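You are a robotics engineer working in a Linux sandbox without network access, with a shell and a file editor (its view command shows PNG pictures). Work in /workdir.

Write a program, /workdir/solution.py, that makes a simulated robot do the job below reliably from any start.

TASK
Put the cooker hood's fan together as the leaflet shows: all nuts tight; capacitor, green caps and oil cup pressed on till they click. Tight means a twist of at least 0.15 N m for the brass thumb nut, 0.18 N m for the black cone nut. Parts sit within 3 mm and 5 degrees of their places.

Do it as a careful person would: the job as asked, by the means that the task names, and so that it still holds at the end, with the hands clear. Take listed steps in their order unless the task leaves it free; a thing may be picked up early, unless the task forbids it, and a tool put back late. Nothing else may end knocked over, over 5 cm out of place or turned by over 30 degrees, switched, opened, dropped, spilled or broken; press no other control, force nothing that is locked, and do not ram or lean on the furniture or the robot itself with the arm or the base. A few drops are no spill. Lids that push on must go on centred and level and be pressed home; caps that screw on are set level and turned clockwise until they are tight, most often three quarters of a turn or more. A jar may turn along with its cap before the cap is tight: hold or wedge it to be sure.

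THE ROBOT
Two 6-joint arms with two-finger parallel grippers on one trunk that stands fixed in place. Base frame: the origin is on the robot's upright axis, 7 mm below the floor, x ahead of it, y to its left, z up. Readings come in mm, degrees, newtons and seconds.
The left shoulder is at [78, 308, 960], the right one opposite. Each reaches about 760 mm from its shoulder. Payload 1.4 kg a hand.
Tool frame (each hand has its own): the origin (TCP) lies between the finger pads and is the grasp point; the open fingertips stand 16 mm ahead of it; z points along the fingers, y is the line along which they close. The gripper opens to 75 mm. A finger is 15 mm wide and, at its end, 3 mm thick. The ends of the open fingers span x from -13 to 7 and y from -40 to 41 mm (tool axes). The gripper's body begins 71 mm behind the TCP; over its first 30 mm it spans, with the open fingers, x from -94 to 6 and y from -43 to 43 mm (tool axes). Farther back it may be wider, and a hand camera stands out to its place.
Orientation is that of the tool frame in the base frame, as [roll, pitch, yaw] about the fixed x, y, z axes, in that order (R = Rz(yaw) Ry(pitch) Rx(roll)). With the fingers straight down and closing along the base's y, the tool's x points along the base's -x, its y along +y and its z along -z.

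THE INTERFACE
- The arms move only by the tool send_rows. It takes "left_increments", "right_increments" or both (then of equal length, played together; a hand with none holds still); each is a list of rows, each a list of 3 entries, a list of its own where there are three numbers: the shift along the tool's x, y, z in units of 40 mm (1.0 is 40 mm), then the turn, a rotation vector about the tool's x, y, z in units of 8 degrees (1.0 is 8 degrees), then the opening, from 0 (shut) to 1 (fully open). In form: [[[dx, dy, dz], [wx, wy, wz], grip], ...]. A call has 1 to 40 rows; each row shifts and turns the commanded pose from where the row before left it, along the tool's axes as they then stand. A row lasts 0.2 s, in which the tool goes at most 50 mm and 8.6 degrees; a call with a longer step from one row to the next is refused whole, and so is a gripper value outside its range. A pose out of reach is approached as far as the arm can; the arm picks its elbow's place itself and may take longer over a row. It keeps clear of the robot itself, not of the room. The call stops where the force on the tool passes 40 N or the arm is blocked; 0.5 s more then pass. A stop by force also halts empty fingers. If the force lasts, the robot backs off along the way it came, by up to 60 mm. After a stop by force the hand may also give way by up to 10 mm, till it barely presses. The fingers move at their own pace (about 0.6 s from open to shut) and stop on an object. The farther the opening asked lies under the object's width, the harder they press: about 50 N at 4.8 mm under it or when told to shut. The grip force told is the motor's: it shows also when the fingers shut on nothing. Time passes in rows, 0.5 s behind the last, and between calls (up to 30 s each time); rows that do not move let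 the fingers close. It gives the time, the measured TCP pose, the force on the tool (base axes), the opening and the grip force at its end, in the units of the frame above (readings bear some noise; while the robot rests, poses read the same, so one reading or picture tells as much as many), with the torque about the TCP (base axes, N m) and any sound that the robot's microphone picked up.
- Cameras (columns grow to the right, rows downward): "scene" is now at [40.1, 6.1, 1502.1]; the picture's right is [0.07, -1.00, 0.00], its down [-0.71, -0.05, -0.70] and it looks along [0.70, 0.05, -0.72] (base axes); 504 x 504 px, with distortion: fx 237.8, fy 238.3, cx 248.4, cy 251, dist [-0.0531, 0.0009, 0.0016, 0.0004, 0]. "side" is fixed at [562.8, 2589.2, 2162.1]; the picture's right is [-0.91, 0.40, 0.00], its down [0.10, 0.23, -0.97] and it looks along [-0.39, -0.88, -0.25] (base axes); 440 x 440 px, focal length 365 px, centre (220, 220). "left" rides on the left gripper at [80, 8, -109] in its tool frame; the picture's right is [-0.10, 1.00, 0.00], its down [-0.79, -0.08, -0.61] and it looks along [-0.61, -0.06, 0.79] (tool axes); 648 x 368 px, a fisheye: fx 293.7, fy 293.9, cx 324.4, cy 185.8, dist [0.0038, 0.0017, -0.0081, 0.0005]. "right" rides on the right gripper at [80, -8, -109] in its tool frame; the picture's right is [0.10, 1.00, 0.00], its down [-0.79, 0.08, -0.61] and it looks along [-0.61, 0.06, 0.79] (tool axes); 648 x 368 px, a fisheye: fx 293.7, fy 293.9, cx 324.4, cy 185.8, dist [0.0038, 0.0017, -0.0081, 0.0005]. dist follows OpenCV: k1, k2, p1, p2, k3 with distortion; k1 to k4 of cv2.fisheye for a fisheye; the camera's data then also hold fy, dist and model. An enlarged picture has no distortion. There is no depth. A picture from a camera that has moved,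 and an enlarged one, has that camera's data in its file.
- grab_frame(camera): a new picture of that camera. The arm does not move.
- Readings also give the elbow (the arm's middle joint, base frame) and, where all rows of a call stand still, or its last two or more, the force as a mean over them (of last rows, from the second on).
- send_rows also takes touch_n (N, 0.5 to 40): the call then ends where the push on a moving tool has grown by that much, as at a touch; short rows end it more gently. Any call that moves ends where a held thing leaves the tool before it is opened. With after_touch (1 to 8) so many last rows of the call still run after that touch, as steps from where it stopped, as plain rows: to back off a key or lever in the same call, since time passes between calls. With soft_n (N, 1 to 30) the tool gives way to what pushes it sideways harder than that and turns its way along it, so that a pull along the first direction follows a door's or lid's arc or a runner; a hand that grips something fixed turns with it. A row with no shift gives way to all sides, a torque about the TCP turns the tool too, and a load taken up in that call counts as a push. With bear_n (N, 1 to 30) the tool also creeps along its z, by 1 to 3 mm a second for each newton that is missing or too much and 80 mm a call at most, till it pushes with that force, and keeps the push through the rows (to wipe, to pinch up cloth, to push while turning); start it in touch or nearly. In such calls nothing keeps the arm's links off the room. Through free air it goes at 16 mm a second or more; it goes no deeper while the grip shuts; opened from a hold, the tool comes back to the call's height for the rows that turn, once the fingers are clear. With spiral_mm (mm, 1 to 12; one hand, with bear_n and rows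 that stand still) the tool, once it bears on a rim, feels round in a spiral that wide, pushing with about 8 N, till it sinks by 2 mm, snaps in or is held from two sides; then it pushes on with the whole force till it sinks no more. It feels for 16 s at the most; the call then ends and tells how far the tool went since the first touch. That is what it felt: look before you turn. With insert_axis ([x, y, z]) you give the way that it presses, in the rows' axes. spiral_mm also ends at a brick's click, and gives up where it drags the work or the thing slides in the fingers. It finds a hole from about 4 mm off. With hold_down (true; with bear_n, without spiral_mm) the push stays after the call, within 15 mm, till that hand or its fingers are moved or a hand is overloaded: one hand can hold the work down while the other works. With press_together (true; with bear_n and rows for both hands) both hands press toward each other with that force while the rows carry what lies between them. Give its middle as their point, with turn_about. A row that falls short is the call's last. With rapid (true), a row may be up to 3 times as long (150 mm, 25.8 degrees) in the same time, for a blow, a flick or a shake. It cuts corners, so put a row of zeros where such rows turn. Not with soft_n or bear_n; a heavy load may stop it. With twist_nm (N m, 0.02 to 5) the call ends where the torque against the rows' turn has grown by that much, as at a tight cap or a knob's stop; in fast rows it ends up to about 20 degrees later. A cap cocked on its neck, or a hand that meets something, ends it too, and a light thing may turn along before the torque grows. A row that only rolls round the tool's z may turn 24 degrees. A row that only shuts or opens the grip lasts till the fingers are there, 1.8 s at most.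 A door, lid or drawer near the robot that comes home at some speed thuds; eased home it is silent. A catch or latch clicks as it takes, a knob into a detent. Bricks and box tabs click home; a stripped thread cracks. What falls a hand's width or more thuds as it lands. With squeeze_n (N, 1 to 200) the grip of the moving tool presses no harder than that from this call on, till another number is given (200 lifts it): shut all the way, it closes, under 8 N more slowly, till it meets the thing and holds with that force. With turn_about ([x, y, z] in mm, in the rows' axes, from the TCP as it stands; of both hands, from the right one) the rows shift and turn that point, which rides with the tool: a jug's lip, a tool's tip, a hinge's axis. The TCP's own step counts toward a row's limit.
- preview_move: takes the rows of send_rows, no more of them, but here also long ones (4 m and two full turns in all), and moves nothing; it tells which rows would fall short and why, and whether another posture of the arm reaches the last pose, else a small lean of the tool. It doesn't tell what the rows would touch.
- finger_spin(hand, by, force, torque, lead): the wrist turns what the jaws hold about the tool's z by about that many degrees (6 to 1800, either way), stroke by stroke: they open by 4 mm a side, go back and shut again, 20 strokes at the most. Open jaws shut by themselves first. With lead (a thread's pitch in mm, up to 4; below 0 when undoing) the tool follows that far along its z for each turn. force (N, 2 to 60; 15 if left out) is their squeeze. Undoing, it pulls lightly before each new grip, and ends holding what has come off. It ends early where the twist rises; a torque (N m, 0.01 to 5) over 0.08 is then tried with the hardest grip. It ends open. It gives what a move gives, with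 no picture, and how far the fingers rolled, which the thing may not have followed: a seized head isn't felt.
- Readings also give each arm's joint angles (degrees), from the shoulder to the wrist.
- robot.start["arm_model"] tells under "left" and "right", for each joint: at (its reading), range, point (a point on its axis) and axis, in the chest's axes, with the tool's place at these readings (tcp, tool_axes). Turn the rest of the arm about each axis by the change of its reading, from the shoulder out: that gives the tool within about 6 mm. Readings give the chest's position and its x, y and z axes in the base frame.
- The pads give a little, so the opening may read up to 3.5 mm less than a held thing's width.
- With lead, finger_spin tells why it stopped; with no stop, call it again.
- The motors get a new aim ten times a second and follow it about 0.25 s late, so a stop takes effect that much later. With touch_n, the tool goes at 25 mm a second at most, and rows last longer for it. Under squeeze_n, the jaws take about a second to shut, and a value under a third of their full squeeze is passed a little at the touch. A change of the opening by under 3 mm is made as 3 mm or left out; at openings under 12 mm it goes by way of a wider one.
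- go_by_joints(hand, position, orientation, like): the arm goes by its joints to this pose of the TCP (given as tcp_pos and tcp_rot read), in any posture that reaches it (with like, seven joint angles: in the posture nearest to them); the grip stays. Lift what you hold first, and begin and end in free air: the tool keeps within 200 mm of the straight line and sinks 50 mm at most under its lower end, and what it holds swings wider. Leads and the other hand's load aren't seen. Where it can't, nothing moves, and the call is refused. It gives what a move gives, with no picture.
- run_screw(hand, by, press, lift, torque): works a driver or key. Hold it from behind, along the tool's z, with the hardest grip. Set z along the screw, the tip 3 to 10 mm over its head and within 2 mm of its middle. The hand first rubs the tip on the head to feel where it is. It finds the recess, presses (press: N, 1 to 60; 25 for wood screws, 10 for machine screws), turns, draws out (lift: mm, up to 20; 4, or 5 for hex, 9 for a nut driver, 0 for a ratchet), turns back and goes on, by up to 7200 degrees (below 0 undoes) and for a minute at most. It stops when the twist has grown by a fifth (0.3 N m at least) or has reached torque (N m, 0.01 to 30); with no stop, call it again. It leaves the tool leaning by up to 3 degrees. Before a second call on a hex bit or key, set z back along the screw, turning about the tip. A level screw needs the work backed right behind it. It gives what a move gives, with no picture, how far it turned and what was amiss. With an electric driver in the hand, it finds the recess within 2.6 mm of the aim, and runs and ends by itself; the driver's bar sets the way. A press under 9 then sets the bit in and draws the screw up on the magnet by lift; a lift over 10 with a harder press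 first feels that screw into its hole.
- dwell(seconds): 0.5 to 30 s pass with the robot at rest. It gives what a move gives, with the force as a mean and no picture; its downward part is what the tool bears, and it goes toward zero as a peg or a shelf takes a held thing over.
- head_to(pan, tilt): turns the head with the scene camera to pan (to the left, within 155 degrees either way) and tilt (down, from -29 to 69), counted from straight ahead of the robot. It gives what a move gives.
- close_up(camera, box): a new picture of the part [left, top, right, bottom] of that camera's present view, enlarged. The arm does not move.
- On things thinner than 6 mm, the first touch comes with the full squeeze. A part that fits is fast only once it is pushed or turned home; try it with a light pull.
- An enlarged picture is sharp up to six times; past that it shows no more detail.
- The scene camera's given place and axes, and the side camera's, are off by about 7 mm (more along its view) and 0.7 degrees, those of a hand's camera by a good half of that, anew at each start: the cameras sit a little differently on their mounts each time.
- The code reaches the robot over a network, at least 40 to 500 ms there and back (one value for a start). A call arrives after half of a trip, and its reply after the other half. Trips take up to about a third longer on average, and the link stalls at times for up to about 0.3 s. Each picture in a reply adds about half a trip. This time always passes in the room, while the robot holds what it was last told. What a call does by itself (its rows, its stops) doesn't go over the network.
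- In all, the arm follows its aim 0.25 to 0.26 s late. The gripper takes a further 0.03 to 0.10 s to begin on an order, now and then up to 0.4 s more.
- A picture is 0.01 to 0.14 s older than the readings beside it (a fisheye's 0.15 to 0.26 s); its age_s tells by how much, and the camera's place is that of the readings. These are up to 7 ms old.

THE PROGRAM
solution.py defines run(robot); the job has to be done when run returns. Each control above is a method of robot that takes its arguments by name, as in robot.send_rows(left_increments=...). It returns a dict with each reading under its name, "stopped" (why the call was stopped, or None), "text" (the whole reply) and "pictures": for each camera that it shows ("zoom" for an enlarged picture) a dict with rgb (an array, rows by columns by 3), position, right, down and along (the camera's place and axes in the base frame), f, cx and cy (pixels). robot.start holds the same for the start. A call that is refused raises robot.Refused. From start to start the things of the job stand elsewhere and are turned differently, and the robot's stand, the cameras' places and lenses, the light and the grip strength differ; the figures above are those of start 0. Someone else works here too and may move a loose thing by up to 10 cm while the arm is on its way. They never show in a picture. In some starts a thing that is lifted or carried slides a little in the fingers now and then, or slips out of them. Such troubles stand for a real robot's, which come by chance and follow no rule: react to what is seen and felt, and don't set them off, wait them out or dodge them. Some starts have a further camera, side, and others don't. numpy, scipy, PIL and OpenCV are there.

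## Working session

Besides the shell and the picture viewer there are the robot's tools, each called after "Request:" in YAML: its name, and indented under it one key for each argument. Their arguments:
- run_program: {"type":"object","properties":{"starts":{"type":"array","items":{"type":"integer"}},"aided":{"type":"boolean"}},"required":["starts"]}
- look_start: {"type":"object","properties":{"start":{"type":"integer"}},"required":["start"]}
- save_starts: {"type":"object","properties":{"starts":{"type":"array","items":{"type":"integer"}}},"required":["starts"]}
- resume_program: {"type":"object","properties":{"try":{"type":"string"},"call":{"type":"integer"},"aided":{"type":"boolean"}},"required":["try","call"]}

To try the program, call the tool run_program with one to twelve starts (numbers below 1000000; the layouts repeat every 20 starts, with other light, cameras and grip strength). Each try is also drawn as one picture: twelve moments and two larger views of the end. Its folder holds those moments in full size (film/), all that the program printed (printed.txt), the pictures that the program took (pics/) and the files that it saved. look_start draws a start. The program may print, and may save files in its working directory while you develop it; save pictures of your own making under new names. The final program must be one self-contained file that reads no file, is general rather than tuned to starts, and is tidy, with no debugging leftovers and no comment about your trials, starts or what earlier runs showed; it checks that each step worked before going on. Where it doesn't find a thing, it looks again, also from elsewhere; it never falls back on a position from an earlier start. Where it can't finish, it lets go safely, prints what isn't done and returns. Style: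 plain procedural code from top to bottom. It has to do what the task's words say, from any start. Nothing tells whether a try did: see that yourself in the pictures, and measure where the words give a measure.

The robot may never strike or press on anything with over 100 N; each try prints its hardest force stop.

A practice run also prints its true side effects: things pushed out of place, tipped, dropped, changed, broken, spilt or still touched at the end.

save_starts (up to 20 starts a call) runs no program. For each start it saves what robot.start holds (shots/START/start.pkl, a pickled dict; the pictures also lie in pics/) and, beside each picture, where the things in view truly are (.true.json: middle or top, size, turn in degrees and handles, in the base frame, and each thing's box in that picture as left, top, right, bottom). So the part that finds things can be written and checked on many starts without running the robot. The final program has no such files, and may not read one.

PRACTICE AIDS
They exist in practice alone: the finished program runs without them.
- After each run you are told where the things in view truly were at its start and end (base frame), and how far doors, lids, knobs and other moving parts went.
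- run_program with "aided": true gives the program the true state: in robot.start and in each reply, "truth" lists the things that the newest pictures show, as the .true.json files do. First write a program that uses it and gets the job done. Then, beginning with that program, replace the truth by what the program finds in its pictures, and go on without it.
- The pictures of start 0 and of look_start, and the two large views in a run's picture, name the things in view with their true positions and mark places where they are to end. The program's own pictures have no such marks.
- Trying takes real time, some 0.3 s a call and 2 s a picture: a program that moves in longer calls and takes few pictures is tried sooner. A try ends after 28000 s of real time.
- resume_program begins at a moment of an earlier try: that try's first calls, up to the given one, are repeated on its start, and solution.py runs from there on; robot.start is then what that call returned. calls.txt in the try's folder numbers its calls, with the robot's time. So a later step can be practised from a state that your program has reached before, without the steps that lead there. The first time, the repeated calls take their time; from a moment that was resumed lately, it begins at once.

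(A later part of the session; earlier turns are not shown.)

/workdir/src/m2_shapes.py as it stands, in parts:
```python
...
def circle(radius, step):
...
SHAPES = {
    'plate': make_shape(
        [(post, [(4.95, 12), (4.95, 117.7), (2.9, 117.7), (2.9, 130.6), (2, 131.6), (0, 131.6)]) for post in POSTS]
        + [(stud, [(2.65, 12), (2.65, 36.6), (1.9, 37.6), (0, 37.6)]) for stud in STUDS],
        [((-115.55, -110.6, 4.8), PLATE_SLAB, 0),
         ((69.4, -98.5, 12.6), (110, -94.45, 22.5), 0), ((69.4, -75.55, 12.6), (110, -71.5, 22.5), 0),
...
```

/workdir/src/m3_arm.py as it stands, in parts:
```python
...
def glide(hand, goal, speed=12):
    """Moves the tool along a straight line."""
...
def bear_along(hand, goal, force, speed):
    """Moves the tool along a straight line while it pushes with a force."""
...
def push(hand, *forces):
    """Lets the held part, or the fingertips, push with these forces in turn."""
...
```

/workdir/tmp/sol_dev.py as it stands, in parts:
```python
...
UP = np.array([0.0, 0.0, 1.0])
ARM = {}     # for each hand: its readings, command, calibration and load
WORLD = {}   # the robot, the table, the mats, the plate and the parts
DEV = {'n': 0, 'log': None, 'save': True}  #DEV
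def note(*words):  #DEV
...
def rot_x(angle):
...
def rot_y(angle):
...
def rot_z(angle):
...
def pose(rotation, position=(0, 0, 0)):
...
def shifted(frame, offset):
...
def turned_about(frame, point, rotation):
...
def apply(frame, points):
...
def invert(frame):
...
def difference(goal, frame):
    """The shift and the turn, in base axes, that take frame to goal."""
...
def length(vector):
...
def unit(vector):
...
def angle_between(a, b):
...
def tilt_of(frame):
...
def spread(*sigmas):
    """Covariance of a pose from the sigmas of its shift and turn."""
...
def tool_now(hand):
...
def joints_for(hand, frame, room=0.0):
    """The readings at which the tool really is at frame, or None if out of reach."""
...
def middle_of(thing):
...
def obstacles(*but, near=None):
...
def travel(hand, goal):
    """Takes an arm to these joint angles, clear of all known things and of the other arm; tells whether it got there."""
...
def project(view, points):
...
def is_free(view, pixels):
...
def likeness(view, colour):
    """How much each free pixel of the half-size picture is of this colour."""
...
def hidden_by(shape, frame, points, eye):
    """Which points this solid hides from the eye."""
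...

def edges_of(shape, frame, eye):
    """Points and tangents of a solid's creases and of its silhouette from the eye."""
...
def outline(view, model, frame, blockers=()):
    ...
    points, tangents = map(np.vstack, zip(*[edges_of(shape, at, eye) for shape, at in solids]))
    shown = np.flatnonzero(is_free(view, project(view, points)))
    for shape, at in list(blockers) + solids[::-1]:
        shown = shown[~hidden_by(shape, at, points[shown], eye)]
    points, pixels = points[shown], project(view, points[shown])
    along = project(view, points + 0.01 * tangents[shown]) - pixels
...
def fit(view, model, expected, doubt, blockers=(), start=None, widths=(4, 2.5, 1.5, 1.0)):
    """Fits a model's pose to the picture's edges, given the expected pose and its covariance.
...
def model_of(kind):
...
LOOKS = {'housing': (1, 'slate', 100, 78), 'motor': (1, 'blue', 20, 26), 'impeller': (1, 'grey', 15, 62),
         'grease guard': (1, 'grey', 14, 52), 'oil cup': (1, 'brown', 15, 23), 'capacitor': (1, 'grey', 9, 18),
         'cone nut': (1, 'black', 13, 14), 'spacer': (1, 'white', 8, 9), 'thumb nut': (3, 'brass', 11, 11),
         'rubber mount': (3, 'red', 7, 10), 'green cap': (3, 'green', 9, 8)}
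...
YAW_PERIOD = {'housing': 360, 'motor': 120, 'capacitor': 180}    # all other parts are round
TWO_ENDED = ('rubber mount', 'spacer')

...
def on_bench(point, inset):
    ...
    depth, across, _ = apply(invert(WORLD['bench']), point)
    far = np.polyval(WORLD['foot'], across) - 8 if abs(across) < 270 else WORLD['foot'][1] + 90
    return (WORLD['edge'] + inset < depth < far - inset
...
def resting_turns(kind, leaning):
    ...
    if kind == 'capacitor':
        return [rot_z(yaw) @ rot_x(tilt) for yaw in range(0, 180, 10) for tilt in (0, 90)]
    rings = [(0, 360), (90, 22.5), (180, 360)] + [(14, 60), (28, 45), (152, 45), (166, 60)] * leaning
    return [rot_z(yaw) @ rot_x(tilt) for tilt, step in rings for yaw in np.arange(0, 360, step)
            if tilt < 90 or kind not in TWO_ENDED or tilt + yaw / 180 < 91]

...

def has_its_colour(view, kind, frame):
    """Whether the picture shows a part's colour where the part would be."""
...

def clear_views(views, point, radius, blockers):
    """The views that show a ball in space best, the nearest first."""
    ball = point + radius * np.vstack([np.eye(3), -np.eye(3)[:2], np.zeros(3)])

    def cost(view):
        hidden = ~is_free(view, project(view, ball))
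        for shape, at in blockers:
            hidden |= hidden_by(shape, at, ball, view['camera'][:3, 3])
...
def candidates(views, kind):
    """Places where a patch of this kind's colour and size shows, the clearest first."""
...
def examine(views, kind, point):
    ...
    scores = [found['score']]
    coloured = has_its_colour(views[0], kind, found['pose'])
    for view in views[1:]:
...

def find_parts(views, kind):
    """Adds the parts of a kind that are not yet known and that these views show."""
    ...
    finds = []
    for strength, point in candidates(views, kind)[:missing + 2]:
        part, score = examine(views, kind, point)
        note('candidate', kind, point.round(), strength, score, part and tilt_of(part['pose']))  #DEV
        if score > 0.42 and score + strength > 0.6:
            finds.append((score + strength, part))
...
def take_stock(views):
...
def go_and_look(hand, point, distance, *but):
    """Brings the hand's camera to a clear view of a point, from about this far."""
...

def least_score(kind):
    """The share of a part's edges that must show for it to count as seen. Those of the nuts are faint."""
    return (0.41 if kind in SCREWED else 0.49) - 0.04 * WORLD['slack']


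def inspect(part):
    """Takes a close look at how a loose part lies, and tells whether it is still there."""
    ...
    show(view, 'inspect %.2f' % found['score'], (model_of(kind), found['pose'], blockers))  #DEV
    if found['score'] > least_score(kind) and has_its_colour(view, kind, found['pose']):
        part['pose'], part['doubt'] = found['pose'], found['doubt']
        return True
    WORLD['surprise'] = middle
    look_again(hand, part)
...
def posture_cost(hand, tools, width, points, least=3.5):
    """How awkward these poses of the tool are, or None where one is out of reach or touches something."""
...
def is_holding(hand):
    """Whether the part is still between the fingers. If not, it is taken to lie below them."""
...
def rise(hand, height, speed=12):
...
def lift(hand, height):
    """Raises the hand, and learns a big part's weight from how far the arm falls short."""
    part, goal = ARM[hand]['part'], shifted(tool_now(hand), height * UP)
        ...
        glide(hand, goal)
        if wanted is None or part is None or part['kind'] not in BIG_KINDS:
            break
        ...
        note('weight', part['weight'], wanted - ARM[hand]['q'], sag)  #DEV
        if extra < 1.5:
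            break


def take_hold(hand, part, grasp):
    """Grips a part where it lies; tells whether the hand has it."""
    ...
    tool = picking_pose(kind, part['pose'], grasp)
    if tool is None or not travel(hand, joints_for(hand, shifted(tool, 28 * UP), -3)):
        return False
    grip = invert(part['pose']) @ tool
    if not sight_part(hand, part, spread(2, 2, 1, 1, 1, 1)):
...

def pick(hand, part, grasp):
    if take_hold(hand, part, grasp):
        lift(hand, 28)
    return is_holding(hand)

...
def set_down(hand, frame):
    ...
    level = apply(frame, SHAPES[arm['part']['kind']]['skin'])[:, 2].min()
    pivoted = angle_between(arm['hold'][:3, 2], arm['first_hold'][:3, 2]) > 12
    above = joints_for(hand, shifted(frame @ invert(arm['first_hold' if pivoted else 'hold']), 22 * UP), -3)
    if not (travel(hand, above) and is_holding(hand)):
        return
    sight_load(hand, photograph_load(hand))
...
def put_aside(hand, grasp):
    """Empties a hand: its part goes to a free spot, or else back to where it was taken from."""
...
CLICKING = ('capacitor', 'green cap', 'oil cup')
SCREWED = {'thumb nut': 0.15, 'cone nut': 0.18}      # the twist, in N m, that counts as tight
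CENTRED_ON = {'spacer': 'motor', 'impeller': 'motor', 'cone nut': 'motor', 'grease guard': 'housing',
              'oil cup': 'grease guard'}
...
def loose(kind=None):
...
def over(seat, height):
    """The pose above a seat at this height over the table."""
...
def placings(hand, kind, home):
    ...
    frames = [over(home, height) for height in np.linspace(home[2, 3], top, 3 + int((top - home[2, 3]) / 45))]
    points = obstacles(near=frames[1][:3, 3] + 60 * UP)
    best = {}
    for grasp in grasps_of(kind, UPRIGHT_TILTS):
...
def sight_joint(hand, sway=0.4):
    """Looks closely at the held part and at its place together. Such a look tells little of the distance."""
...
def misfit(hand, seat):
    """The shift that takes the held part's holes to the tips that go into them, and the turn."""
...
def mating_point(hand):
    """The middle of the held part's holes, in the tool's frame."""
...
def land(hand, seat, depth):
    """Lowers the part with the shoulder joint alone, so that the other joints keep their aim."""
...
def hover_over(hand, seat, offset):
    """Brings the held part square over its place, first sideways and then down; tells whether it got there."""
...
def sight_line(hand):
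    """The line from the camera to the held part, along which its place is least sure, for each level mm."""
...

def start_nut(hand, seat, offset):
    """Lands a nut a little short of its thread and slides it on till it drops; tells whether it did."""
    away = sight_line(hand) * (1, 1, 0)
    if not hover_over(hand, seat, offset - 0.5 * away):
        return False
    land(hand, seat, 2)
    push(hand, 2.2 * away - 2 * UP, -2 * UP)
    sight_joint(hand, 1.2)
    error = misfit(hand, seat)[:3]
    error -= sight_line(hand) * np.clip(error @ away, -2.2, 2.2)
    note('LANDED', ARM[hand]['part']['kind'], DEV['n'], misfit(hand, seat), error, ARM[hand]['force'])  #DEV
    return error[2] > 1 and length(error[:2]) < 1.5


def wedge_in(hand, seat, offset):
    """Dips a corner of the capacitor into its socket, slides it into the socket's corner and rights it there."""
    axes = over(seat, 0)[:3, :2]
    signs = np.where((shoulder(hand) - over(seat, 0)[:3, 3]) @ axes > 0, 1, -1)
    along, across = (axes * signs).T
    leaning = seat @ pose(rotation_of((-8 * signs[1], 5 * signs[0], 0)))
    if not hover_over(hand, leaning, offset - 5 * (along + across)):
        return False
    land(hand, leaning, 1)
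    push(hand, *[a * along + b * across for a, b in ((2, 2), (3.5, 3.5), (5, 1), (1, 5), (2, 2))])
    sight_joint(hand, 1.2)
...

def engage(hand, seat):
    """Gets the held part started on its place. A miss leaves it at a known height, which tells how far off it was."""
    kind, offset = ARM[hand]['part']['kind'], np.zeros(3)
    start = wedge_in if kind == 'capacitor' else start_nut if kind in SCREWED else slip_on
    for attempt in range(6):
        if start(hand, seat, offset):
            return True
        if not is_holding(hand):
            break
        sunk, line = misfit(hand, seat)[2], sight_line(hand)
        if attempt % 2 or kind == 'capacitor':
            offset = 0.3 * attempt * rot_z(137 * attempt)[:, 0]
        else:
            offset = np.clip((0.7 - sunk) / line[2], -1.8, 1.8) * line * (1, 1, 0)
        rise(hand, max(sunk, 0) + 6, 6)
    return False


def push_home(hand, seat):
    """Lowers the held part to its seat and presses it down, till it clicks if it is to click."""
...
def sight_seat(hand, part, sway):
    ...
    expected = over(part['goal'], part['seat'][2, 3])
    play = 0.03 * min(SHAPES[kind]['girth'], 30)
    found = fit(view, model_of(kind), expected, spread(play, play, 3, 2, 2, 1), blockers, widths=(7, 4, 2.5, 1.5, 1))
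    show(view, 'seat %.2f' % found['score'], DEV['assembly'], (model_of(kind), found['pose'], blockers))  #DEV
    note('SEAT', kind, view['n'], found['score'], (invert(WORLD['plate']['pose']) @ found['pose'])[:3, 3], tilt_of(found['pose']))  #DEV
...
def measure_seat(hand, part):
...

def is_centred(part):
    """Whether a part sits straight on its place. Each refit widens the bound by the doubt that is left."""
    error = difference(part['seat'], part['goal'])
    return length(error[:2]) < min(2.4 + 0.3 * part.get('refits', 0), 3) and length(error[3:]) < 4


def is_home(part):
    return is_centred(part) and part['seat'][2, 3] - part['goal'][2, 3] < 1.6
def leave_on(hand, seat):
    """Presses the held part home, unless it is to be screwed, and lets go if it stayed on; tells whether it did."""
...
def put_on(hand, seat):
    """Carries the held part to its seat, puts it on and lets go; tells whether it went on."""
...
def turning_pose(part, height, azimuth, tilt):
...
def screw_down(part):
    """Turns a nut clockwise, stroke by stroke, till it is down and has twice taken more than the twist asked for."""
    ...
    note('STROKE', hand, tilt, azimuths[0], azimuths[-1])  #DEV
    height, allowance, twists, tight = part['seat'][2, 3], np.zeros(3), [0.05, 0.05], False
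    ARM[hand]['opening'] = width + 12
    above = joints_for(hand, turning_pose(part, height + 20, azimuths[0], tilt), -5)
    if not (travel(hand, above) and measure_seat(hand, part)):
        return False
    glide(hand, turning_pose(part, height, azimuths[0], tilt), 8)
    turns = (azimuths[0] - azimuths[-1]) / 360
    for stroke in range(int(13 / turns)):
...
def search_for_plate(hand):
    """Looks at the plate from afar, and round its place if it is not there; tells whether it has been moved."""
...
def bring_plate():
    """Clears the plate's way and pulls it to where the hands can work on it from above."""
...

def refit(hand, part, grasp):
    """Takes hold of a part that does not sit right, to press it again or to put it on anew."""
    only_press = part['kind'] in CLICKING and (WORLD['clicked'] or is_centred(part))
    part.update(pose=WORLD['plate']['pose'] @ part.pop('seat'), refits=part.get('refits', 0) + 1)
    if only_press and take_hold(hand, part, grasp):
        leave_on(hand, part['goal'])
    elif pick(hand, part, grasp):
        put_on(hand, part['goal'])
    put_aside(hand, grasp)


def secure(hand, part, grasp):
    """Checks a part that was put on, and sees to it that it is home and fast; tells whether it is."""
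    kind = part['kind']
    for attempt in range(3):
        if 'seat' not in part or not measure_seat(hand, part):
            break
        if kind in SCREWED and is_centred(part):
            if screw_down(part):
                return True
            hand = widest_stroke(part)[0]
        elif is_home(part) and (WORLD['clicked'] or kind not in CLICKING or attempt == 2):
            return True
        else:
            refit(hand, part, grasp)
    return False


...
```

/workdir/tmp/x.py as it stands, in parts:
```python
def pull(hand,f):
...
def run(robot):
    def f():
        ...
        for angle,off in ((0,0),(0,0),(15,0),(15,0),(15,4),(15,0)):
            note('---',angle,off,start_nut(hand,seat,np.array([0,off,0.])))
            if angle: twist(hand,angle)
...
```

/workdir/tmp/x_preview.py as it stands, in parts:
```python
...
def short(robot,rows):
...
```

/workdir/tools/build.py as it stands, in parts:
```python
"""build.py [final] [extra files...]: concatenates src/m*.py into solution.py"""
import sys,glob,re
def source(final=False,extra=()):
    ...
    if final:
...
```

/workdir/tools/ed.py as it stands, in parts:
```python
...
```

```bash
cd /workdir/tools && cat > /tmp/e.py <<'EOF'
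from ed import *
# nuts
sub('m8b_seat',"CENTRED_ON = {","FIRST_TWIST = rot_z(-15)\nCENTRED_ON = {")
sub('m8b_seat',"""    points = obstacles(near=frames[1][:3, 3] + 60 * UP)
""","""    if kind in SCREWED:
        frames.append(over(home @ pose(FIRST_TWIST), home[2, 3] + 6))
    points = obstacles(near=frames[1][:3, 3] + 60 * UP)
""")
func('m8b_seat','start_nut','''
def start_nut(hand, seat, offset):
    """Lands a nut a little short of its thread and slides it on, so that it drops; tells whether it landed."""
    away = sight_line(hand) * (1, 1, 0)
    if not hover_over(hand, seat, offset - 0.5 * away):
        return False
    land(hand, seat, 2)
    push(hand, 2.2 * away - 2 * UP, -2 * UP)
    sight_joint(hand, 1.2)
    note('LANDED', ARM[hand]['part']['kind'], DEV['n'], misfit(hand, seat), ARM[hand]['force'])  #DEV
    return True


def has_caught(hand, seat):
    """Gives a landed nut a first twist, and tells whether it then resists a light pull."""
    tool, centred = tool_now(hand), length(misfit(hand, seat)[:2]) < 5
    bear_along(hand, turned_about(tool, apply(tool, mating_point(hand)), FIRST_TWIST), -2 * UP, 6)
    push(hand, 3 * UP)
    note('PULLED', (tool_now(hand) - tool)[:3, 3], ARM[hand]['force'])  #DEV
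    if centred and (tool_now(hand) - tool)[2, 3] < 6:
        return True
    glide(hand, shifted(tool, 8 * UP), 6)
    return False
''')
func('m8b_seat','engage','''
def engage(hand, seat):
    """Gets the held part started on its place. A miss leaves it at a known height, which tells how far off it was."""
    kind, offset = ARM[hand]['part']['kind'], np.zeros(3)
    start = wedge_in if kind == 'capacitor' else start_nut if kind in SCREWED else slip_on
    for attempt in range(6):
        landed = start(hand, seat, offset)
        if not is_holding(hand):
            break
        sunk, line = misfit(hand, seat)[2], sight_line(hand)
        if (landed and has_caught(hand, seat)) if kind in SCREWED else (landed or WORLD['clicked']):
            return True
        if attempt % 2 or kind == 'capacitor' or sunk > 6:
            offset = 0.3 * attempt * rot_z(137 * attempt)[:, 0]
        else:
            offset = np.clip((0.7 * (kind not in SCREWED) - sunk) / line[2], -1.8, 1.8) * line * (1, 1, 0)
        rise(hand, max(misfit(hand, seat)[2] + 6, 1), 6)
    return False
''')
sub('m8b_seat',"""    play = 0.03 * min(SHAPES[kind]['girth'], 30)
    found = fit(view, model_of(kind), expected, spread(play, play, 3, 2, 2, 1), blockers, widths=(7, 4, 2.5, 1.5, 1))
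""","""    play, tilt = 0.03 * min(SHAPES[kind]['girth'], 30), 0.7 if kind in SCREWED else 2
    doubt = spread(play, play, 3, tilt, tilt, 1)
    found = fit(view, model_of(kind), expected, doubt, blockers, widths=(7, 4, 2.5, 1.5, 1))
""")
func('m8b_seat','is_centred','''
def is_centred(part):
    """Whether a part sits straight on its place. The bounds widen to those of the task with each refit."""
    error, leeway = difference(part['seat'], part['goal']), min(part.get('refits', 0), 2)
    return length(error[:2]) < 2.4 + 0.3 * leeway and length(error[3:]) < 4 + 0.5 * leeway
''')
func('m8b_seat','is_home','''
def is_down(part):
    return part['seat'][2, 3] - part['goal'][2, 3] < 1.6 + 0.5 * min(part.get('refits', 0), 2)
''')
sub('m8c_screw','is_home(','is_down(',0)
sub('m8c_screw',"""    height, allowance, twists, tight = part['seat'][2, 3], np.zeros(3), [0.05, 0.05], False
    ARM[hand]['opening'] = width + 12
    above = joints_for(hand, turning_pose(part, height + 20, azimuths[0], tilt), -5)
    if not (travel(hand, above) and measure_seat(hand, part)):
        return False
""","""    ARM[hand]['opening'] = width + 12
    above = joints_for(hand, turning_pose(part, home + 25, azimuths[0], tilt), -5)
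    if not (travel(hand, above) and measure_seat(hand, part)):
        return False
    height, allowance, twists, tight = part['seat'][2, 3], np.zeros(3), [0.05, 0.05], False
""")
func('m9_run','refit','''
def refit(hand, part, grasp):
    """Takes hold of a part that does not sit right, to press it again or to put it on anew."""
    only_press = part['kind'] in CLICKING and (WORLD['clicked'] or is_centred(part))
    seat = part.pop('seat')
    part.update(pose=WORLD['plate']['pose'] @ seat, refits=part.get('refits', 0) + 1)
    if not take_hold(hand, part, grasp):
        part['seat'] = seat
    elif only_press:
        leave_on(hand, part['goal'])
    elif lift(hand, 28):
        put_on(hand, part['goal'])
    put_aside(hand, grasp)


def is_on(hand, part):
    """Measures how a part sits. If it does not show, looks for the plate and then for the part from elsewhere."""
    if measure_seat(hand, part):
        return True
    if search_for_plate(hand):
        bring_plate()
    return go_and_look(hand, middle_of(part), 170, part) and measure_seat(hand, part)
''')
func('m9_run','secure','''
def secure(hand, part, grasp):
    """Checks a part that was put on, and sees to it that it is home and fast; tells whether it is."""
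    kind = part['kind']
    for attempt in range(4):
        if 'seat' not in part or not is_on(hand, part):
            break
        if kind in SCREWED:
            if screw_down(part):
                return True
        elif is_centred(part) and is_down(part) and (WORLD['clicked'] or kind not in CLICKING or attempt > 1):
            return True
        elif attempt < 3:
            refit(hand, part, grasp)
    return False
''')
sub('m8_handle','''"""Raises the hand, and learns a big part's weight from how far the arm falls short."""''','''"""Raises the load and tells whether it came along. How far the arm falls short tells a big part's weight."""''')
sub('m8_handle',"if wanted is None or part is None or part['kind']","if wanted is None or part['kind']")
sub('m8_handle',"""        if extra < 1.5:
            break
""","""        if extra < 1.5:
            break
    return is_holding(hand)
""")
func('m8_handle','pick','''
def pick(hand, part, grasp):
    return take_hold(hand, part, grasp) and lift(hand, 28)
''')
sub('m8_handle',"""    if tool is None or not travel(hand, joints_for(hand, shifted(tool, 28 * UP), -3)):
        return False
""","""    if tool is None or not travel_above(hand, tool, 28):
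        return False
""")
sub('m8_handle',"""def take_hold(""",'''def travel_above(hand, tool, height):
    """Takes the hand to this height over a pose, or to as much of it as the arm reaches."""
    postures = (joints_for(hand, shifted(tool, share * height * UP), -3) for share in (1, 0.7, 0.4))
    return travel(hand, next((q for q in postures if q is not None), None))


def take_hold(''')
sub('m8_handle',"""    pivoted = angle_between(arm['hold'][:3, 2], arm['first_hold'][:3, 2]) > 12
    above = joints_for(hand, shifted(frame @ invert(arm['first_hold' if pivoted else 'hold']), 22 * UP), -3)
    if not (travel(hand, above) and is_holding(hand)):
""","""    tool, points = frame @ invert(arm['hold']), obstacles(near=frame[:3, 3])
    pivoted = angle_between(arm['hold'][:3, 2], arm['first_hold'][:3, 2]) > 12
    if pivoted or posture_cost(hand, [shifted(tool, 6 * UP)], arm['width'], points, 1) is None:
        tool = frame @ invert(arm['first_hold'])
    if not (travel_above(hand, tool, 22) and is_holding(hand)):
""")
# finder
sub('m7_find',"""        return [rot_z(yaw) @ rot_x(tilt) for yaw in range(0, 180, 10) for tilt in (0, 90)]
""","""        tilts = [(0, 0), (90, 0)] + [(72, 0), (108, 0), (90, 18), (90, -18)] * leaning
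        return [rot_z(yaw) @ rot_y(pitch) @ rot_x(roll) for yaw in range(0, 180, 10) for roll, pitch in tilts]
""")
sub('m7_find',"TWO_ENDED = ('rubber mount', 'spacer')","TUBE_BORES = {'rubber mount': 3.5, 'spacer': 4.4}     # their two ends differ by a countersink alone")
sub('m7_find',"not in TWO_ENDED","not in TUBE_BORES")
sub('m7_find',"def least_score(",'''def read_ends(view, part, frame):
    """Turns a tube's frame so that its foot is the countersunk end, going by this look and the earlier ones."""
    centre = SHAPES[part['kind']]['centre']
    evidence = part.get('evidence', 0.01) * frame[:3, 2] @ part['pose'][:3, 2]
    slant = unit(apply(invert(frame), view['camera'][:3, 3]) - centre)[2]
    radii = TUBE_BORES[part['kind']] + np.array([[0.55], [1.8], [2.55]])
    pixels = project(view, apply(frame, circle(10, 1)[:, None] * radii + (1 + np.sign(slant)) * centre))
    pixels = pixels[is_free(view, pixels).all(axis=1)].astype(np.float32)
    if len(pixels) > 30 and abs(slant) > 0.18:
        image = np.log(cv2.GaussianBlur(view['rgb'].mean(axis=2), (0, 0), 1.2) + 8)
        inner, outer = np.abs(np.diff(cv2.remap(image, pixels, None, cv2.INTER_LINEAR))).mean(axis=0)
        evidence -= np.sign(slant) * (inner - outer - 0.1)
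        note('ends', inner, outer, slant, evidence); DEV['ends'] = inner, outer, slant  #DEV
    part['evidence'] = abs(evidence)
    return frame if evidence >= 0 else frame @ turned_about(np.eye(4), centre, rot_x(180))


def least_score(''')
sub('m7_find',"""        part['pose'], part['doubt'] = found['pose'], found['doubt']
        return True
""","""        part['pose'] = read_ends(view, part, found['pose']) if kind in TUBE_BORES else found['pose']
        part['doubt'] = found['doubt']
        return True
""")
EOF
PYTHONPATH=.:$PYTHONPATH python3 /tmp/e.py; grep -n "TWO_ENDED\|is_home\|[^_]lift(" ../src/m*.py
cat > u57.py <<'EOF'
from dev import *
out=pickle.load(open('/workdir/tmp/ends2.pkl','rb'))
load_state(out[0][0],'stock')
DEV['log']=open('/dev/null','w')
rows=[]
for run,kind,n,f in out:
    v=load_view(run,n); DEV['ends']=None
    read_ends(v,{'kind':kind,'pose':f['pose']},f['pose'])
    if DEV['ends']: rows.append((DEV['ends'][0]-DEV['ends'][1],*DEV['ends'],tilt_of(f['pose']),f['score'],run,kind,n))
rows.sort(reverse=True)
print(len(rows),len(out))
for r in rows[:32]: print(*['%.3f'%x for x in r[:6]],*r[6:])
EOF
python3 u57.py
```

```text
../src/m8_handle.py:189:def lift(hand, height):
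../src/m8_handle.py:243:    return take_hold(hand, part, grasp) and lift(hand, 28)
../src/m9_run.py:72:    elif lift(hand, 28):
173 181
0.491 0.494 0.003 0.720 0.212 0.817 045_start156 rubber mount 129
0.343 0.346 0.003 0.764 0.225 0.732 045_start156 rubber mount 97
0.308 0.314 0.006 0.644 0.231 0.795 038_start127 rubber mount 168
0.302 0.305 0.003 0.810 0.147 0.806 045_start156 rubber mount 92
0.296 0.299 0.003 0.621 0.187 0.826 045_start153 rubber mount 132
0.287 0.310 0.024 -0.623 89.801 0.680 034_start113 rubber mount 113
0.228 0.254 0.026 0.435 90.246 0.694 045_start153 rubber mount 104
0.222 0.230 0.007 0.716 0.269 0.741 045_start147 rubber mount 133
0.221 0.230 0.008 0.744 0.200 0.758 045_start147 rubber mount 197
0.212 0.220 0.008 0.846 0.227 0.694 045_start147 rubber mount 139
0.184 0.215 0.032 -0.272 89.950 0.710 045_start153 rubber mount 110
0.183 0.194 0.011 0.874 0.468 0.808 034_start113 rubber mount 128
0.085 0.134 0.049 0.895 0.298 0.881 034_start100 rubber mount 113
0.075 0.119 0.044 0.707 0.211 0.916 038_start127 rubber mount 148
0.037 0.064 0.027 0.230 89.712 0.797 045_start153 rubber mount 105
0.033 0.056 0.023 -0.733 90.012 0.631 045_start156 spacer 268
0.024 0.104 0.081 0.300 90.225 0.859 045_start153 rubber mount 103
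0.022 0.029 0.007 -0.263 89.711 0.801 045_start147 rubber mount 128
0.012 0.016 0.005 0.976 0.246 0.876 038_start138 rubber mount 148
0.011 0.020 0.009 0.510 0.229 0.920 034_start101 rubber mount 90
0.011 0.015 0.005 0.976 0.104 0.885 038_start138 rubber mount 147
0.010 0.015 0.005 0.957 0.125 0.803 038_start138 rubber mount 144
0.010 0.017 0.007 0.965 0.090 0.911 038_start138 rubber mount 151
0.010 0.017 0.007 0.964 0.096 0.862 038_start138 rubber mount 152
0.010 0.022 0.012 0.815 0.270 0.725 038_start126 rubber mount 116
0.009 0.014 0.005 0.625 0.254 0.867 045_start148 rubber mount 139
0.009 0.015 0.006 0.964 0.070 0.900 038_start138 rubber mount 105
0.008 0.014 0.006 0.964 0.109 0.887 038_start138 rubber mount 108
0.008 0.014 0.005 0.964 0.081 0.902 038_start138 rubber mount 153
0.008 0.013 0.005 0.957 0.126 0.907 038_start138 rubber mount 145
0.008 0.013 0.006 0.978 0.201 0.865 038_start138 rubber mount 150
0.007 0.013 0.006 0.965 0.069 0.838 038_start138 rubber mount 106
```

```bash
cd /workdir; python3 - <<'EOF'
import glob,re,collections,numpy as np
N={'housing':1,'motor':1,'impeller':1,'grease guard':1,'oil cup':1,'capacitor':1,'cone nut':1,'spacer':1,'thumb nut':3,'rubber mount':3,'green cap':3}
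T=collections.defaultdict(list);F=collections.defaultdict(list);I=collections.defaultdict(list)
for f in sorted(glob.glob('runs/045_*/log.txt')+glob.glob('runs/038_*/log.txt')):
    c=collections.defaultdict(list);first=True
    for l in open(f):
        if 'STATE stock' in l: first=False
        m=re.search(r'candidate (.*?) \[(.*)\] ([\d.]+) ([\d.]+)',l)
        if m and first: c[m[1]].append((float(m[3])+float(m[4]),float(m[4]),float(m[3])))
        m=re.search(r' inspect (.*) (left|right) (\d+) ([\d.]+) ([\d.]+)',l)
        if m: I[m[1]].append(float(m[4]))
    for k,v in c.items():
        v.sort(reverse=True); T[k]+=[x[1] for x in v[:N[k]]]; F[k]+=[x[1] for x in v[N[k]:]]
for k in N: print(k,'\n true',sorted(T[k])[:7],'false',sorted(F[k])[::-1][:6],'inspect',[x for x in sorted(I[k]) if x>0.3][:9])
EOF
```

```text
housing 
 true [0.69, 0.71, 0.72, 0.72, 0.72, 0.73, 0.73] false [0.73, 0.25, 0.25, 0.24, 0.24, 0.24] inspect [0.66, 0.67, 0.68, 0.68, 0.71, 0.71, 0.71, 0.71, 0.72]
motor 
 true [0.68, 0.68, 0.69, 0.69, 0.69, 0.7, 0.7] false [] inspect [0.66, 0.66, 0.67, 0.67, 0.67, 0.68, 0.69, 0.69, 0.7]
impeller 
 true [0.64, 0.66, 0.66, 0.66, 0.67, 0.67, 0.67] false [0.5, 0.46, 0.45, 0.45, 0.44, 0.44] inspect [0.53, 0.65, 0.65, 0.66, 0.66, 0.67, 0.67, 0.67, 0.67]
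grease guard 
 true [0.65, 0.68, 0.68, 0.68, 0.69, 0.69, 0.7] false [0.34, 0.34, 0.22, 0.22, 0.21, 0.21] inspect [0.36, 0.36, 0.38, 0.39, 0.39, 0.39, 0.39, 0.39, 0.41]
oil cup 
 true [0.64, 0.65, 0.66, 0.67, 0.67, 0.68, 0.68] false [] inspect [0.65, 0.67, 0.68, 0.72, 0.76, 0.77, 0.77, 0.78, 0.79]
capacitor 
 true [0.66, 0.66, 0.69, 0.71, 0.72, 0.72, 0.73] false [0.58, 0.58, 0.58, 0.57, 0.57, 0.56] inspect [0.62, 0.65, 0.7, 0.7, 0.73, 0.74, 0.77, 0.79, 0.8]
cone nut 
 true [0.57, 0.61, 0.62, 0.64, 0.64, 0.64, 0.65] false [0.59, 0.59, 0.57, 0.54, 0.46, 0.4] inspect [0.36, 0.53, 0.55, 0.56, 0.6, 0.62, 0.62, 0.63, 0.64]
spacer 
 true [0.64, 0.73, 0.75, 0.76, 0.78, 0.8, 0.81] false [0.7, 0.64, 0.63, 0.61, 0.61, 0.6] inspect [0.33, 0.37, 0.46, 0.51, 0.52, 0.55, 0.55, 0.56, 0.56]
thumb nut 
 true [0.59, 0.65, 0.65, 0.65, 0.67, 0.67, 0.67] false [] inspect [0.35, 0.36, 0.44, 0.47, 0.47, 0.49, 0.49, 0.5, 0.52]
rubber mount 
 true [0.61, 0.66, 0.7, 0.7, 0.78, 0.8, 0.82] false [0.63, 0.43, 0.4, 0.4, 0.33, 0.31] inspect [0.32, 0.35, 0.7, 0.71, 0.71, 0.72, 0.73, 0.73, 0.73]
green cap 
 true [0.51, 0.56, 0.56, 0.57, 0.58, 0.66, 0.66] false [0.78, 0.75, 0.72, 0.71, 0.55] inspect [0.63, 0.71, 0.72, 0.73, 0.77, 0.77, 0.78, 0.79, 0.8]
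```

```bash
cd /workdir; grep -H ' inspect spacer' runs/03[48]_*/log.txt runs/04*/log.txt | awk '{print substr($1,6,12), $(NF-6), $0}' | sed -E 's/runs[^ ]* *//' | sed -E 's/^([^ ]+) .* inspect spacer (left|right) ([0-9]+) ([0-9.]+) ([0-9.]+).*/\1 v\3 \4 t\5/' | tr '\n' ';'; echo; grep -E 'candidate spacer' runs/045_start156/log.txt | head -24 | cut -c1-80;  grep -E 'candidate spacer' runs/034_start119/log.txt | head -4
```

```text
034_start101 v177 0.71 t1.08;034_start105 v275 0.96 t0.4;034_start110 v221 0.8 t0.2;034_start113 v235 0.62 t0.42;034_start114 v228 0.73 t0.4;038_start122 v252 0.85 t0.17;038_start124 v208 0.84 t0.43;038_start126 v220 0.78 t0.39;038_start127 v292 0.93 t32.37;038_start127 v298 0.94 t0.24;038_start128 v196 0.04 t93.16;038_start128 v205 0.33 t93.58;038_start128 v209 0.59 t37.44;038_start128 v218 0.67 t30.63;038_start128 v227 0.56 t31.52;038_start128 v236 0.52 t38.94;038_start128 v245 0.57 t35.08;038_start128 v246 0.57 t39.55;038_start128 v247 0.58 t33.91;038_start128 v248 0.57 t30.98;038_start128 v253 0.56 t38.84;038_start128 v262 0.56 t35.24;038_start129 v182 0.9 t0.42;038_start132 v47 0.91 t0.55;038_start132 v223 0.89 t0.4;038_start137 v192 0.88 t0.38;043_start122 v256 0.9 t0.34;044_start122 v233 0.88 t0.34;045_start142 v219 0.97 t0.33;045_start146 v191 0.97 t0.36;045_start148 v246 0.79 t0.34;045_start151 v227 0.93 t0.42;045_start152 v45 0.84 t0.23;045_start152 v233 0.85 t0.07;045_start153 v234 0.78 t0.27;045_start155 v236 0.96 t0.38;045_start156 v258 0.56 t31.16;045_start156 v259 0.56 t30.49;045_start156 v260 0.58 t28.92;045_start156 v261 0.55 t31.84;045_start156 v262 0.55 t32.18;045_start156 v263 0.46 t33.47;045_start156 v268 0.66 t90.67;045_start156 v274 0.08 t1.55;045_start156 v279 0.37 t92.97;045_start156 v284 0.14 t28.65;045_start156 v289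 0.81 t31.94;045_start156 v294 0.51 t89.84;045_start157 v228 0.96 t0.3;045_start158 v221 0.95 t0.4;
 204   99 candidate spacer [ 752. -154.  755.] 0.23 0.43 90.31
 204   99 candidate spacer [ 756. -108.  755.] 0.22 0.52 22.29
 204   99 candidate spacer [760. -76. 755.] 0.22 0.64 38.43
2131  991 candidate spacer [582. -74. 755.] 0.32 0.56 89.88
2131  991 candidate spacer [ 712. -134.  755.] 0.28 0.59 33.57
2131  991 candidate spacer [ 750. -152.  755.] 0.27 0.49 90.1
2190 1024 candidate spacer [ 750. -154.  755.] 0.36 0.55 90.03
2190 1024 candidate spacer [760. -58. 755.] 0.31 0.51 30.72
2190 1024 candidate spacer [590. 750. 755.] 0.24 0.0 0.0
2210 1034 candidate spacer [770. 538. 755.] 0.33 0.63 12.97
2210 1034 candidate spacer [ 754. -152.  755.] 0.28 0.46 103.48
2210 1034 candidate spacer [ 770. -448.  755.] 0.26 0.91 15.57
2228 1044 candidate spacer [ 754. -304.  755.] 0.25 0.38 33.23
2228 1044 candidate spacer [ 756. -322.  755.] 0.22 0.47 29.45
2228 1044 candidate spacer [ 708. -274.  755.] 0.19 0.81 90.02
2247 1054 candidate spacer [762. -68. 755.] 0.24 0.51 27.86
2247 1054 candidate spacer [ 752. -154.  755.] 0.23 0.55 27.67
2247 1054 candidate spacer [778.  78. 755.] 0.2 0.68 34.71
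 182   99 candidate spacer [ 342. -200.  755.] 0.44 0.78 90.14
 182   99 candidate spacer [650. 388. 755.] 0.25 0.39 90.24
 182   99 candidate spacer [698. -16. 755.] 0.22 0.38 90.32
```

```bash
cd /workdir/tools && cat > /tmp/e.py <<'EOF'
from ed import *
sub('m7_find',"(inner - outer - 0.1)","(inner - outer - 0.12)")
func('m7_find','has_its_colour','''
def has_its_colour(view, kind, frame, blockers):
    """Whether enough of a part would show at this pose, and the picture has its colour there."""
    shape = SHAPES[kind]
    points = apply(frame, 0.2 * shape['centre'] + 0.8 * shape['skin'])
    shown = ~is_hidden(view, points, blockers)
    columns, rows = (project(view, points[shown]) // 2).astype(int).T
    return shown.mean() > 0.3 and likeness(view, LOOKS[kind][1])[rows, columns].mean() > 0.04
''')
func('m7_find','clear_views','''
def clear_views(views, point, radius, blockers):
    """The views that show a ball in space best, the nearest first."""
    ball = point + radius * np.vstack([np.eye(3), -np.eye(3)[:2], np.zeros(3)])
    return sorted([view for view in views if is_free(view, project(view, ball)).sum() > 2],
                  key=lambda view: length(point - view['camera'][:3, 3]) + 150 * is_hidden(view, ball, blockers).sum())
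''')
sub('m5_vision',"def edges_of(",'''def is_hidden(view, points, solids):
    """Which points lie outside the picture, or behind the hand or one of these solids."""
    hidden = ~is_free(view, project(view, points))
    for shape, frame in solids:
        hidden[~hidden] = hidden_by(shape, frame, points[~hidden], view['camera'][:3, 3])
    return hidden


def edges_of(''')
sub('m5_vision',"""    shown = np.flatnonzero(is_free(view, project(view, points)))
    for shape, at in list(blockers) + solids[::-1]:
        shown = shown[~hidden_by(shape, at, points[shown], eye)]
""","""    shown = ~is_hidden(view, points, list(blockers) + solids[::-1])
""")
sub('m7_find',"has_its_colour(views[0], kind, found['pose'])","has_its_colour(views[0], kind, found['pose'], blockers)")
sub('m7_find',"has_its_colour(view, kind, found['pose'])","has_its_colour(view, kind, found['pose'], blockers)")
sub('m7_find',"np.polyval(WORLD['foot'], across) - 8 if","np.polyval(WORLD['foot'], across) - 22 if")
sub('m7_find',"""    for strength, point in candidates(views, kind)[:missing + 2]:
        part, score""","""    for rank, (strength, point) in enumerate(candidates(views, kind)[:missing + 7]):
        if rank > missing + 1 and sum(worth > 0.95 for worth, _ in finds) >= missing:
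            break
        part, score""")
sub('m7_find',"if score > 0.42 and score + strength > 0.6:","if score > least_score(kind) - 0.05 and score + strength > 0.6:")
func('m7_find','least_score','')
sub('m7_find',"def find_parts(",'''def least_score(kind):
    """The share of a part's edges that must show for it to count as seen."""
    return {'thumb nut': 0.41, 'cone nut': 0.45, 'spacer': 0.62}.get(kind, 0.5) - 0.04 * min(WORLD['slack'], 1.5)


def find_parts(''')
EOF
PYTHONPATH=.:$PYTHONPATH python3 /tmp/e.py; cat u8.py; cat > u58.py <<'EOF'
from dev import *
import re
DEV['log']=open('/dev/null','w') if not os.environ.get('V') else sys.stdout
for run in sys.argv[1:]:
    load_state(run,'stock'); s=int(run.split('start')[1])%20
    old=WORLD['parts']; WORLD['parts']=[]
    L=open('/workdir/runs/%s/log.txt'%run).read()
    n=pickle.load(open('/workdir/runs/%s/state_stock.pkl'%run,'rb'))[3]
    first=23 if n in(44,66) else (n-21 if n<60 else n-43)
    views=[load_view(run,i) for i in range(first,first+22)]
    t=time.time(); take_stock(views)
    T=truth(s); bad=[]
    for k,c,tilt,size in T:
        if k in LOOKS:
            d=min([length((middle_of(p)-c)[:2]) for p in loose(k)],default=999)
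            if d>(25 if k in('housing','motor') else 12): bad.append((k,round(d),c.round()))
    print(run,n,len(WORLD['parts']),len(T),bad,'%.0fs'%(time.time()-t),flush=True)
EOF
(python3 u58.py $(ls ../runs | grep ^045_) > /tmp/a.txt 2>&1 &  python3 u58.py $(ls ../runs | grep ^038_) > /tmp/b.txt 2>&1; wait); cat /tmp/a.txt /tmp/b.txt
```

```text
from dev import *
import io
verbose='-v' in sys.argv
for s in [int(a) for a in sys.argv[1:] if a!='-v']:
    run=glob.glob('/workdir/runs/02[34]_start%d'%s)[0].split('/')[-1];load_state(run,'survey');t=time.time()
    V=[load_view(run,int(l.split()[3])) for l in open('/workdir/runs/%s/log.txt'%run) if ' survey ' in l];DEV['log']=sys.stdout;map_table(V);t1=time.time()-t
    if not verbose:DEV['log']=io.StringIO()
    for k in LOOKS:find_parts(V,k)
    T=truth(s);out=[]
    A=[(middle_of(p),min((x[1] for x in T if x[0]==p['kind']),key=lambda c:length(c-middle_of(p)))) for p in WORLD['parts'] if p['kind'] in('impeller','grease guard','spacer','rubber mount','green cap')]
    c=WORLD['plate']['pose'][:3,3];dy=np.median([(heading(a-c)-heading(b-c)+180)%360-180 for a,b in A]);T=[(x[0],c+rot_z(dy)@(x[1]-c),x[2]) for x in T]
    if verbose:
        for a,b in A:print('          ',a.round(),a-c-rot_z(dy)@(b-c))
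    for p in WORLD['parts']:
        c=[(length(middle_of(p)-x[1]),x[2]) for x in T if x[0]==p['kind']]
        if c:
            d,ti=min(c);tt=tilt_of(p['pose'])
            if d>{'motor':19,'housing':12}.get(p['kind'],4) or min(abs(tt-ti),abs(180-tt-ti) if p['kind'] in TWO_ENDED else 999)>12:out.append('%s d=%.0f tilt %.0f/%d'%(p['kind'],d,tt,ti))
        else:out.append('%s %s %.0f'%(p['kind'],middle_of(p).round(),tilt_of(p['pose'])))
    print('START',s,len(WORLD['parts']),'t %.1f %.1f'%(t1,time.time()-t),out)
045_start142 44 17 16 [] 43s
045_start145 44 17 16 [] 28s
045_start146 44 17 16 [] 36s
045_start147 44 17 16 [] 29s
045_start148 44 17 16 [] 38s
045_start151 44 17 16 [] 36s
045_start152 44 17 16 [] 35s
045_start153 44 17 16 [] 28s
045_start155 44 17 16 [] 28s
045_start156 44 17 16 [] 38s
045_start157 44 17 16 [] 34s
045_start158 66 16 16 [] 23s
038_start122 44 17 16 [] 42s
038_start124 44 17 16 [] 20s
038_start126 44 17 16 [] 36s
038_start127 44 17 16 [] 34s
038_start128 44 17 16 [] 38s
038_start129 44 17 16 [] 29s
038_start131 44 16 16 [('green cap', 108, array([730., 206., 760.]))] 37s
038_start132 44 17 16 [] 34s
038_start135 44 17 16 [] 28s
038_start136 44 17 16 [] 40s
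038_start137 44 17 16 [] 34s
038_start138 66 16 16 [] 38s
```

```bash
cd /workdir/tools; V=1 python3 u58.py 038_start131 045_start158 | grep -E 'green|start|spacer'; grep -E 'candidate green|table' ../runs/038_start131/log.txt | head -6; python3 - <<'EOF'
from dev import *
for run in sorted(r for r in os.listdir('../runs') if r[:3] in('045','038','034')):
    try: load_state(run,'stock')
    except Exception: continue
    s=int(run.split('start')[1])%20
    g=[]
    for k,c,t,size in truth(s):
        if k in LOOKS:
            d,a,_=apply(invert(WORLD['bench']),c)
            far=np.polyval(WORLD['foot'], a) if abs(a)<270 else WORLD['foot'][1]+90
            g.append((round(far-d),k,round(a)))
    print(run[-3:],min(g),end='; ')
EOF
```

```text
 167   99 candidate spacer [ 458. -370.  755.] 0.3 0.83 0.16
 167   99 candidate spacer [444. 470. 755.] 0.22 0.44 90.73
 167   99 candidate spacer [ 330. -630.  755.] 0.2 0.59 90.01
 167   99 candidate green cap [562. 228. 756.] 0.29 0.75 0.03
 167   99 candidate green cap [628. 200. 756.] 0.27 0.76 0.02
038_start131 44 16 16 [('green cap', 108, array([730., 206., 760.]))] 34s
 262  145 candidate spacer [ 402. -170.  762.] 0.28 0.78 0.45
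 262  145 candidate spacer [366. 146. 762.] 0.2 0.54 82.23
 262  145 candidate spacer [380. 872. 762.] 0.15 0.32 108.97
 262  145 candidate green cap [280. 408. 763.] 0.34 0.78 0.05
 262  145 candidate green cap [316. 420. 763.] 0.32 0.78 0.09
 262  145 candidate green cap [542. 454. 763.] 0.27 0.77 0.03
045_start158 66 16 16 [] 23s
 167   99 table -4.27 [-148.85  175.15  141.71  460.71 -149.85  171.15 -474.96 -149.96] [162.  159.5  10. ] [160.5 162.5  10. ] -189.14 [ -0.16 226.71] [-259.46  151.54]
 167   99 candidate green cap [562. 228. 756.] 0.3 0.75 0.03
 167   99 candidate green cap [628. 200. 756.] 0.27 0.76 0.03
 167   99 candidate green cap [738. 206. 756.] 0.22 0.7 0.08
100 (68, 'green cap', 214); 101 (129, 'green cap', 187); 102 (115, 'green cap', 215); 103 (116, 'green cap', 187); 104 (105, 'impeller', -226); 105 (42, 'green cap', 149); 110 (112, 'impeller', -236); 111 (21, 'green cap', 253); 113 (121, 'impeller', -232); 114 (118, 'rubber mount', 178); 115 (107, 'green cap', 178); 119 (72, 'green cap', 191); 122 (116, 'green cap', 215); 124 (106, 'impeller', -226); 126 (56, 'green cap', 204); 127 (101, 'impeller', -218); 128 (123, 'green cap', 162); 129 (81, 'rubber mount', 200); 131 (19, 'green cap', 253); 132 (84, 'green cap', 190); 135 (104, 'green cap', 178); 136 (120, 'green cap', 159); 137 (56, 'green cap', 166); 138 (115, 'green cap', 174); 142 (114, 'green cap', 215); 145 (43, 'green cap', 149); 146 (56, 'green cap', 204); 147 (103, 'impeller', -218); 148 (123, 'green cap', 162); 151 (20, 'green cap', 253); 152 (82, 'green cap', 190); 153 (121, 'impeller', -232); 155 (106, 'green cap', 178); 156 (118, 'green cap', 159); 157 (55, 'green cap', 166); 158 (114, 'green cap', 174); 
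```

```bash
cd /workdir/tools; grep -h ' table ' ../runs/0{38,45}_*/log.txt | sed -E 's/.*\] (-?[0-9.]+ \[.*\] \[.*\])$/\1/' | tr '\n' ';'; cat > /tmp/e.py <<'EOF'
from ed import *
sub('m7_find',"np.polyval(WORLD['foot'], across) - 22 if abs(across) < 270 else WORLD['foot'][1] + 90","np.polyval(WORLD['foot'], across) - 22 if abs(across) < 200 else WORLD['foot'][1] + 90")
EOF
PYTHONPATH=.:$PYTHONPATH python3 /tmp/e.py; grep -E 'candidate (capa|oil)' ../runs/045_start158/log.txt | head
```

```text
-217.45 [  0.04 206.94] [-259.47  151.53];-223.51 [  0.   183.15] [-96.51 259.49];-245.32 [  0.01 170.46] [-246.89  181.11];-232.3 [  0.17 201.25] [-151.29  259.71];-223.49 [  0.17 243.23] [-250.83  167.17];-227.79 [ -0.04 193.02] [-208.09  218.91];-189.14 [ -0.16 226.71] [-259.46  151.54];-221.21 [ -0.15 225.89] [-259.4  144.6];-250.12 [  0.22 202.9 ] [-177.49  241.51];-253.21 [  0.04 192.1 ] [-259.43  146.57];-257.13 [ -0.22 193.6 ] [-198.15  215.85];-234.3 [  0.11 203.23] [-230.13  196.87];-218.32 [  0.03 207.83] [-259.32  150.68];-208.78 [ -0.   224.07] [-259.41  122.59];-245.63 [  0.   170.15] [-244.02  181.98];-233.4 [  0.18 204.17] [-151.45  258.55];-222.46 [  0.17 243.21] [-252.32  170.68];-188.94 [ -0.16 226.22] [-259.36  151.64];-220.91 [ -0.15 223.89] [-259.42  144.58];-245.26 [  0.2  196.36] [-158.42  259.58];-250.19 [  0.22 204.19] [-246.44  240.56];-253.63 [  0.03 191.4 ] [-259.41  146.59];-255.77 [ -0.23 193.92] [-197.25  258.75];-233.28 [  0.1  203.25] [-228.94  196.06]; 174   99 candidate capacitor [ 372. -242.  763.] 0.36 0.66 81.22
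 174   99 candidate capacitor [ 308. -210.  763.] 0.22 0.4 89.87
 174   99 candidate capacitor [344. 350. 763.] 0.18 0.53 85.2
2262 1231 candidate oil cup [ 304. -140.  769.] 0.08 0.67 17.71
```

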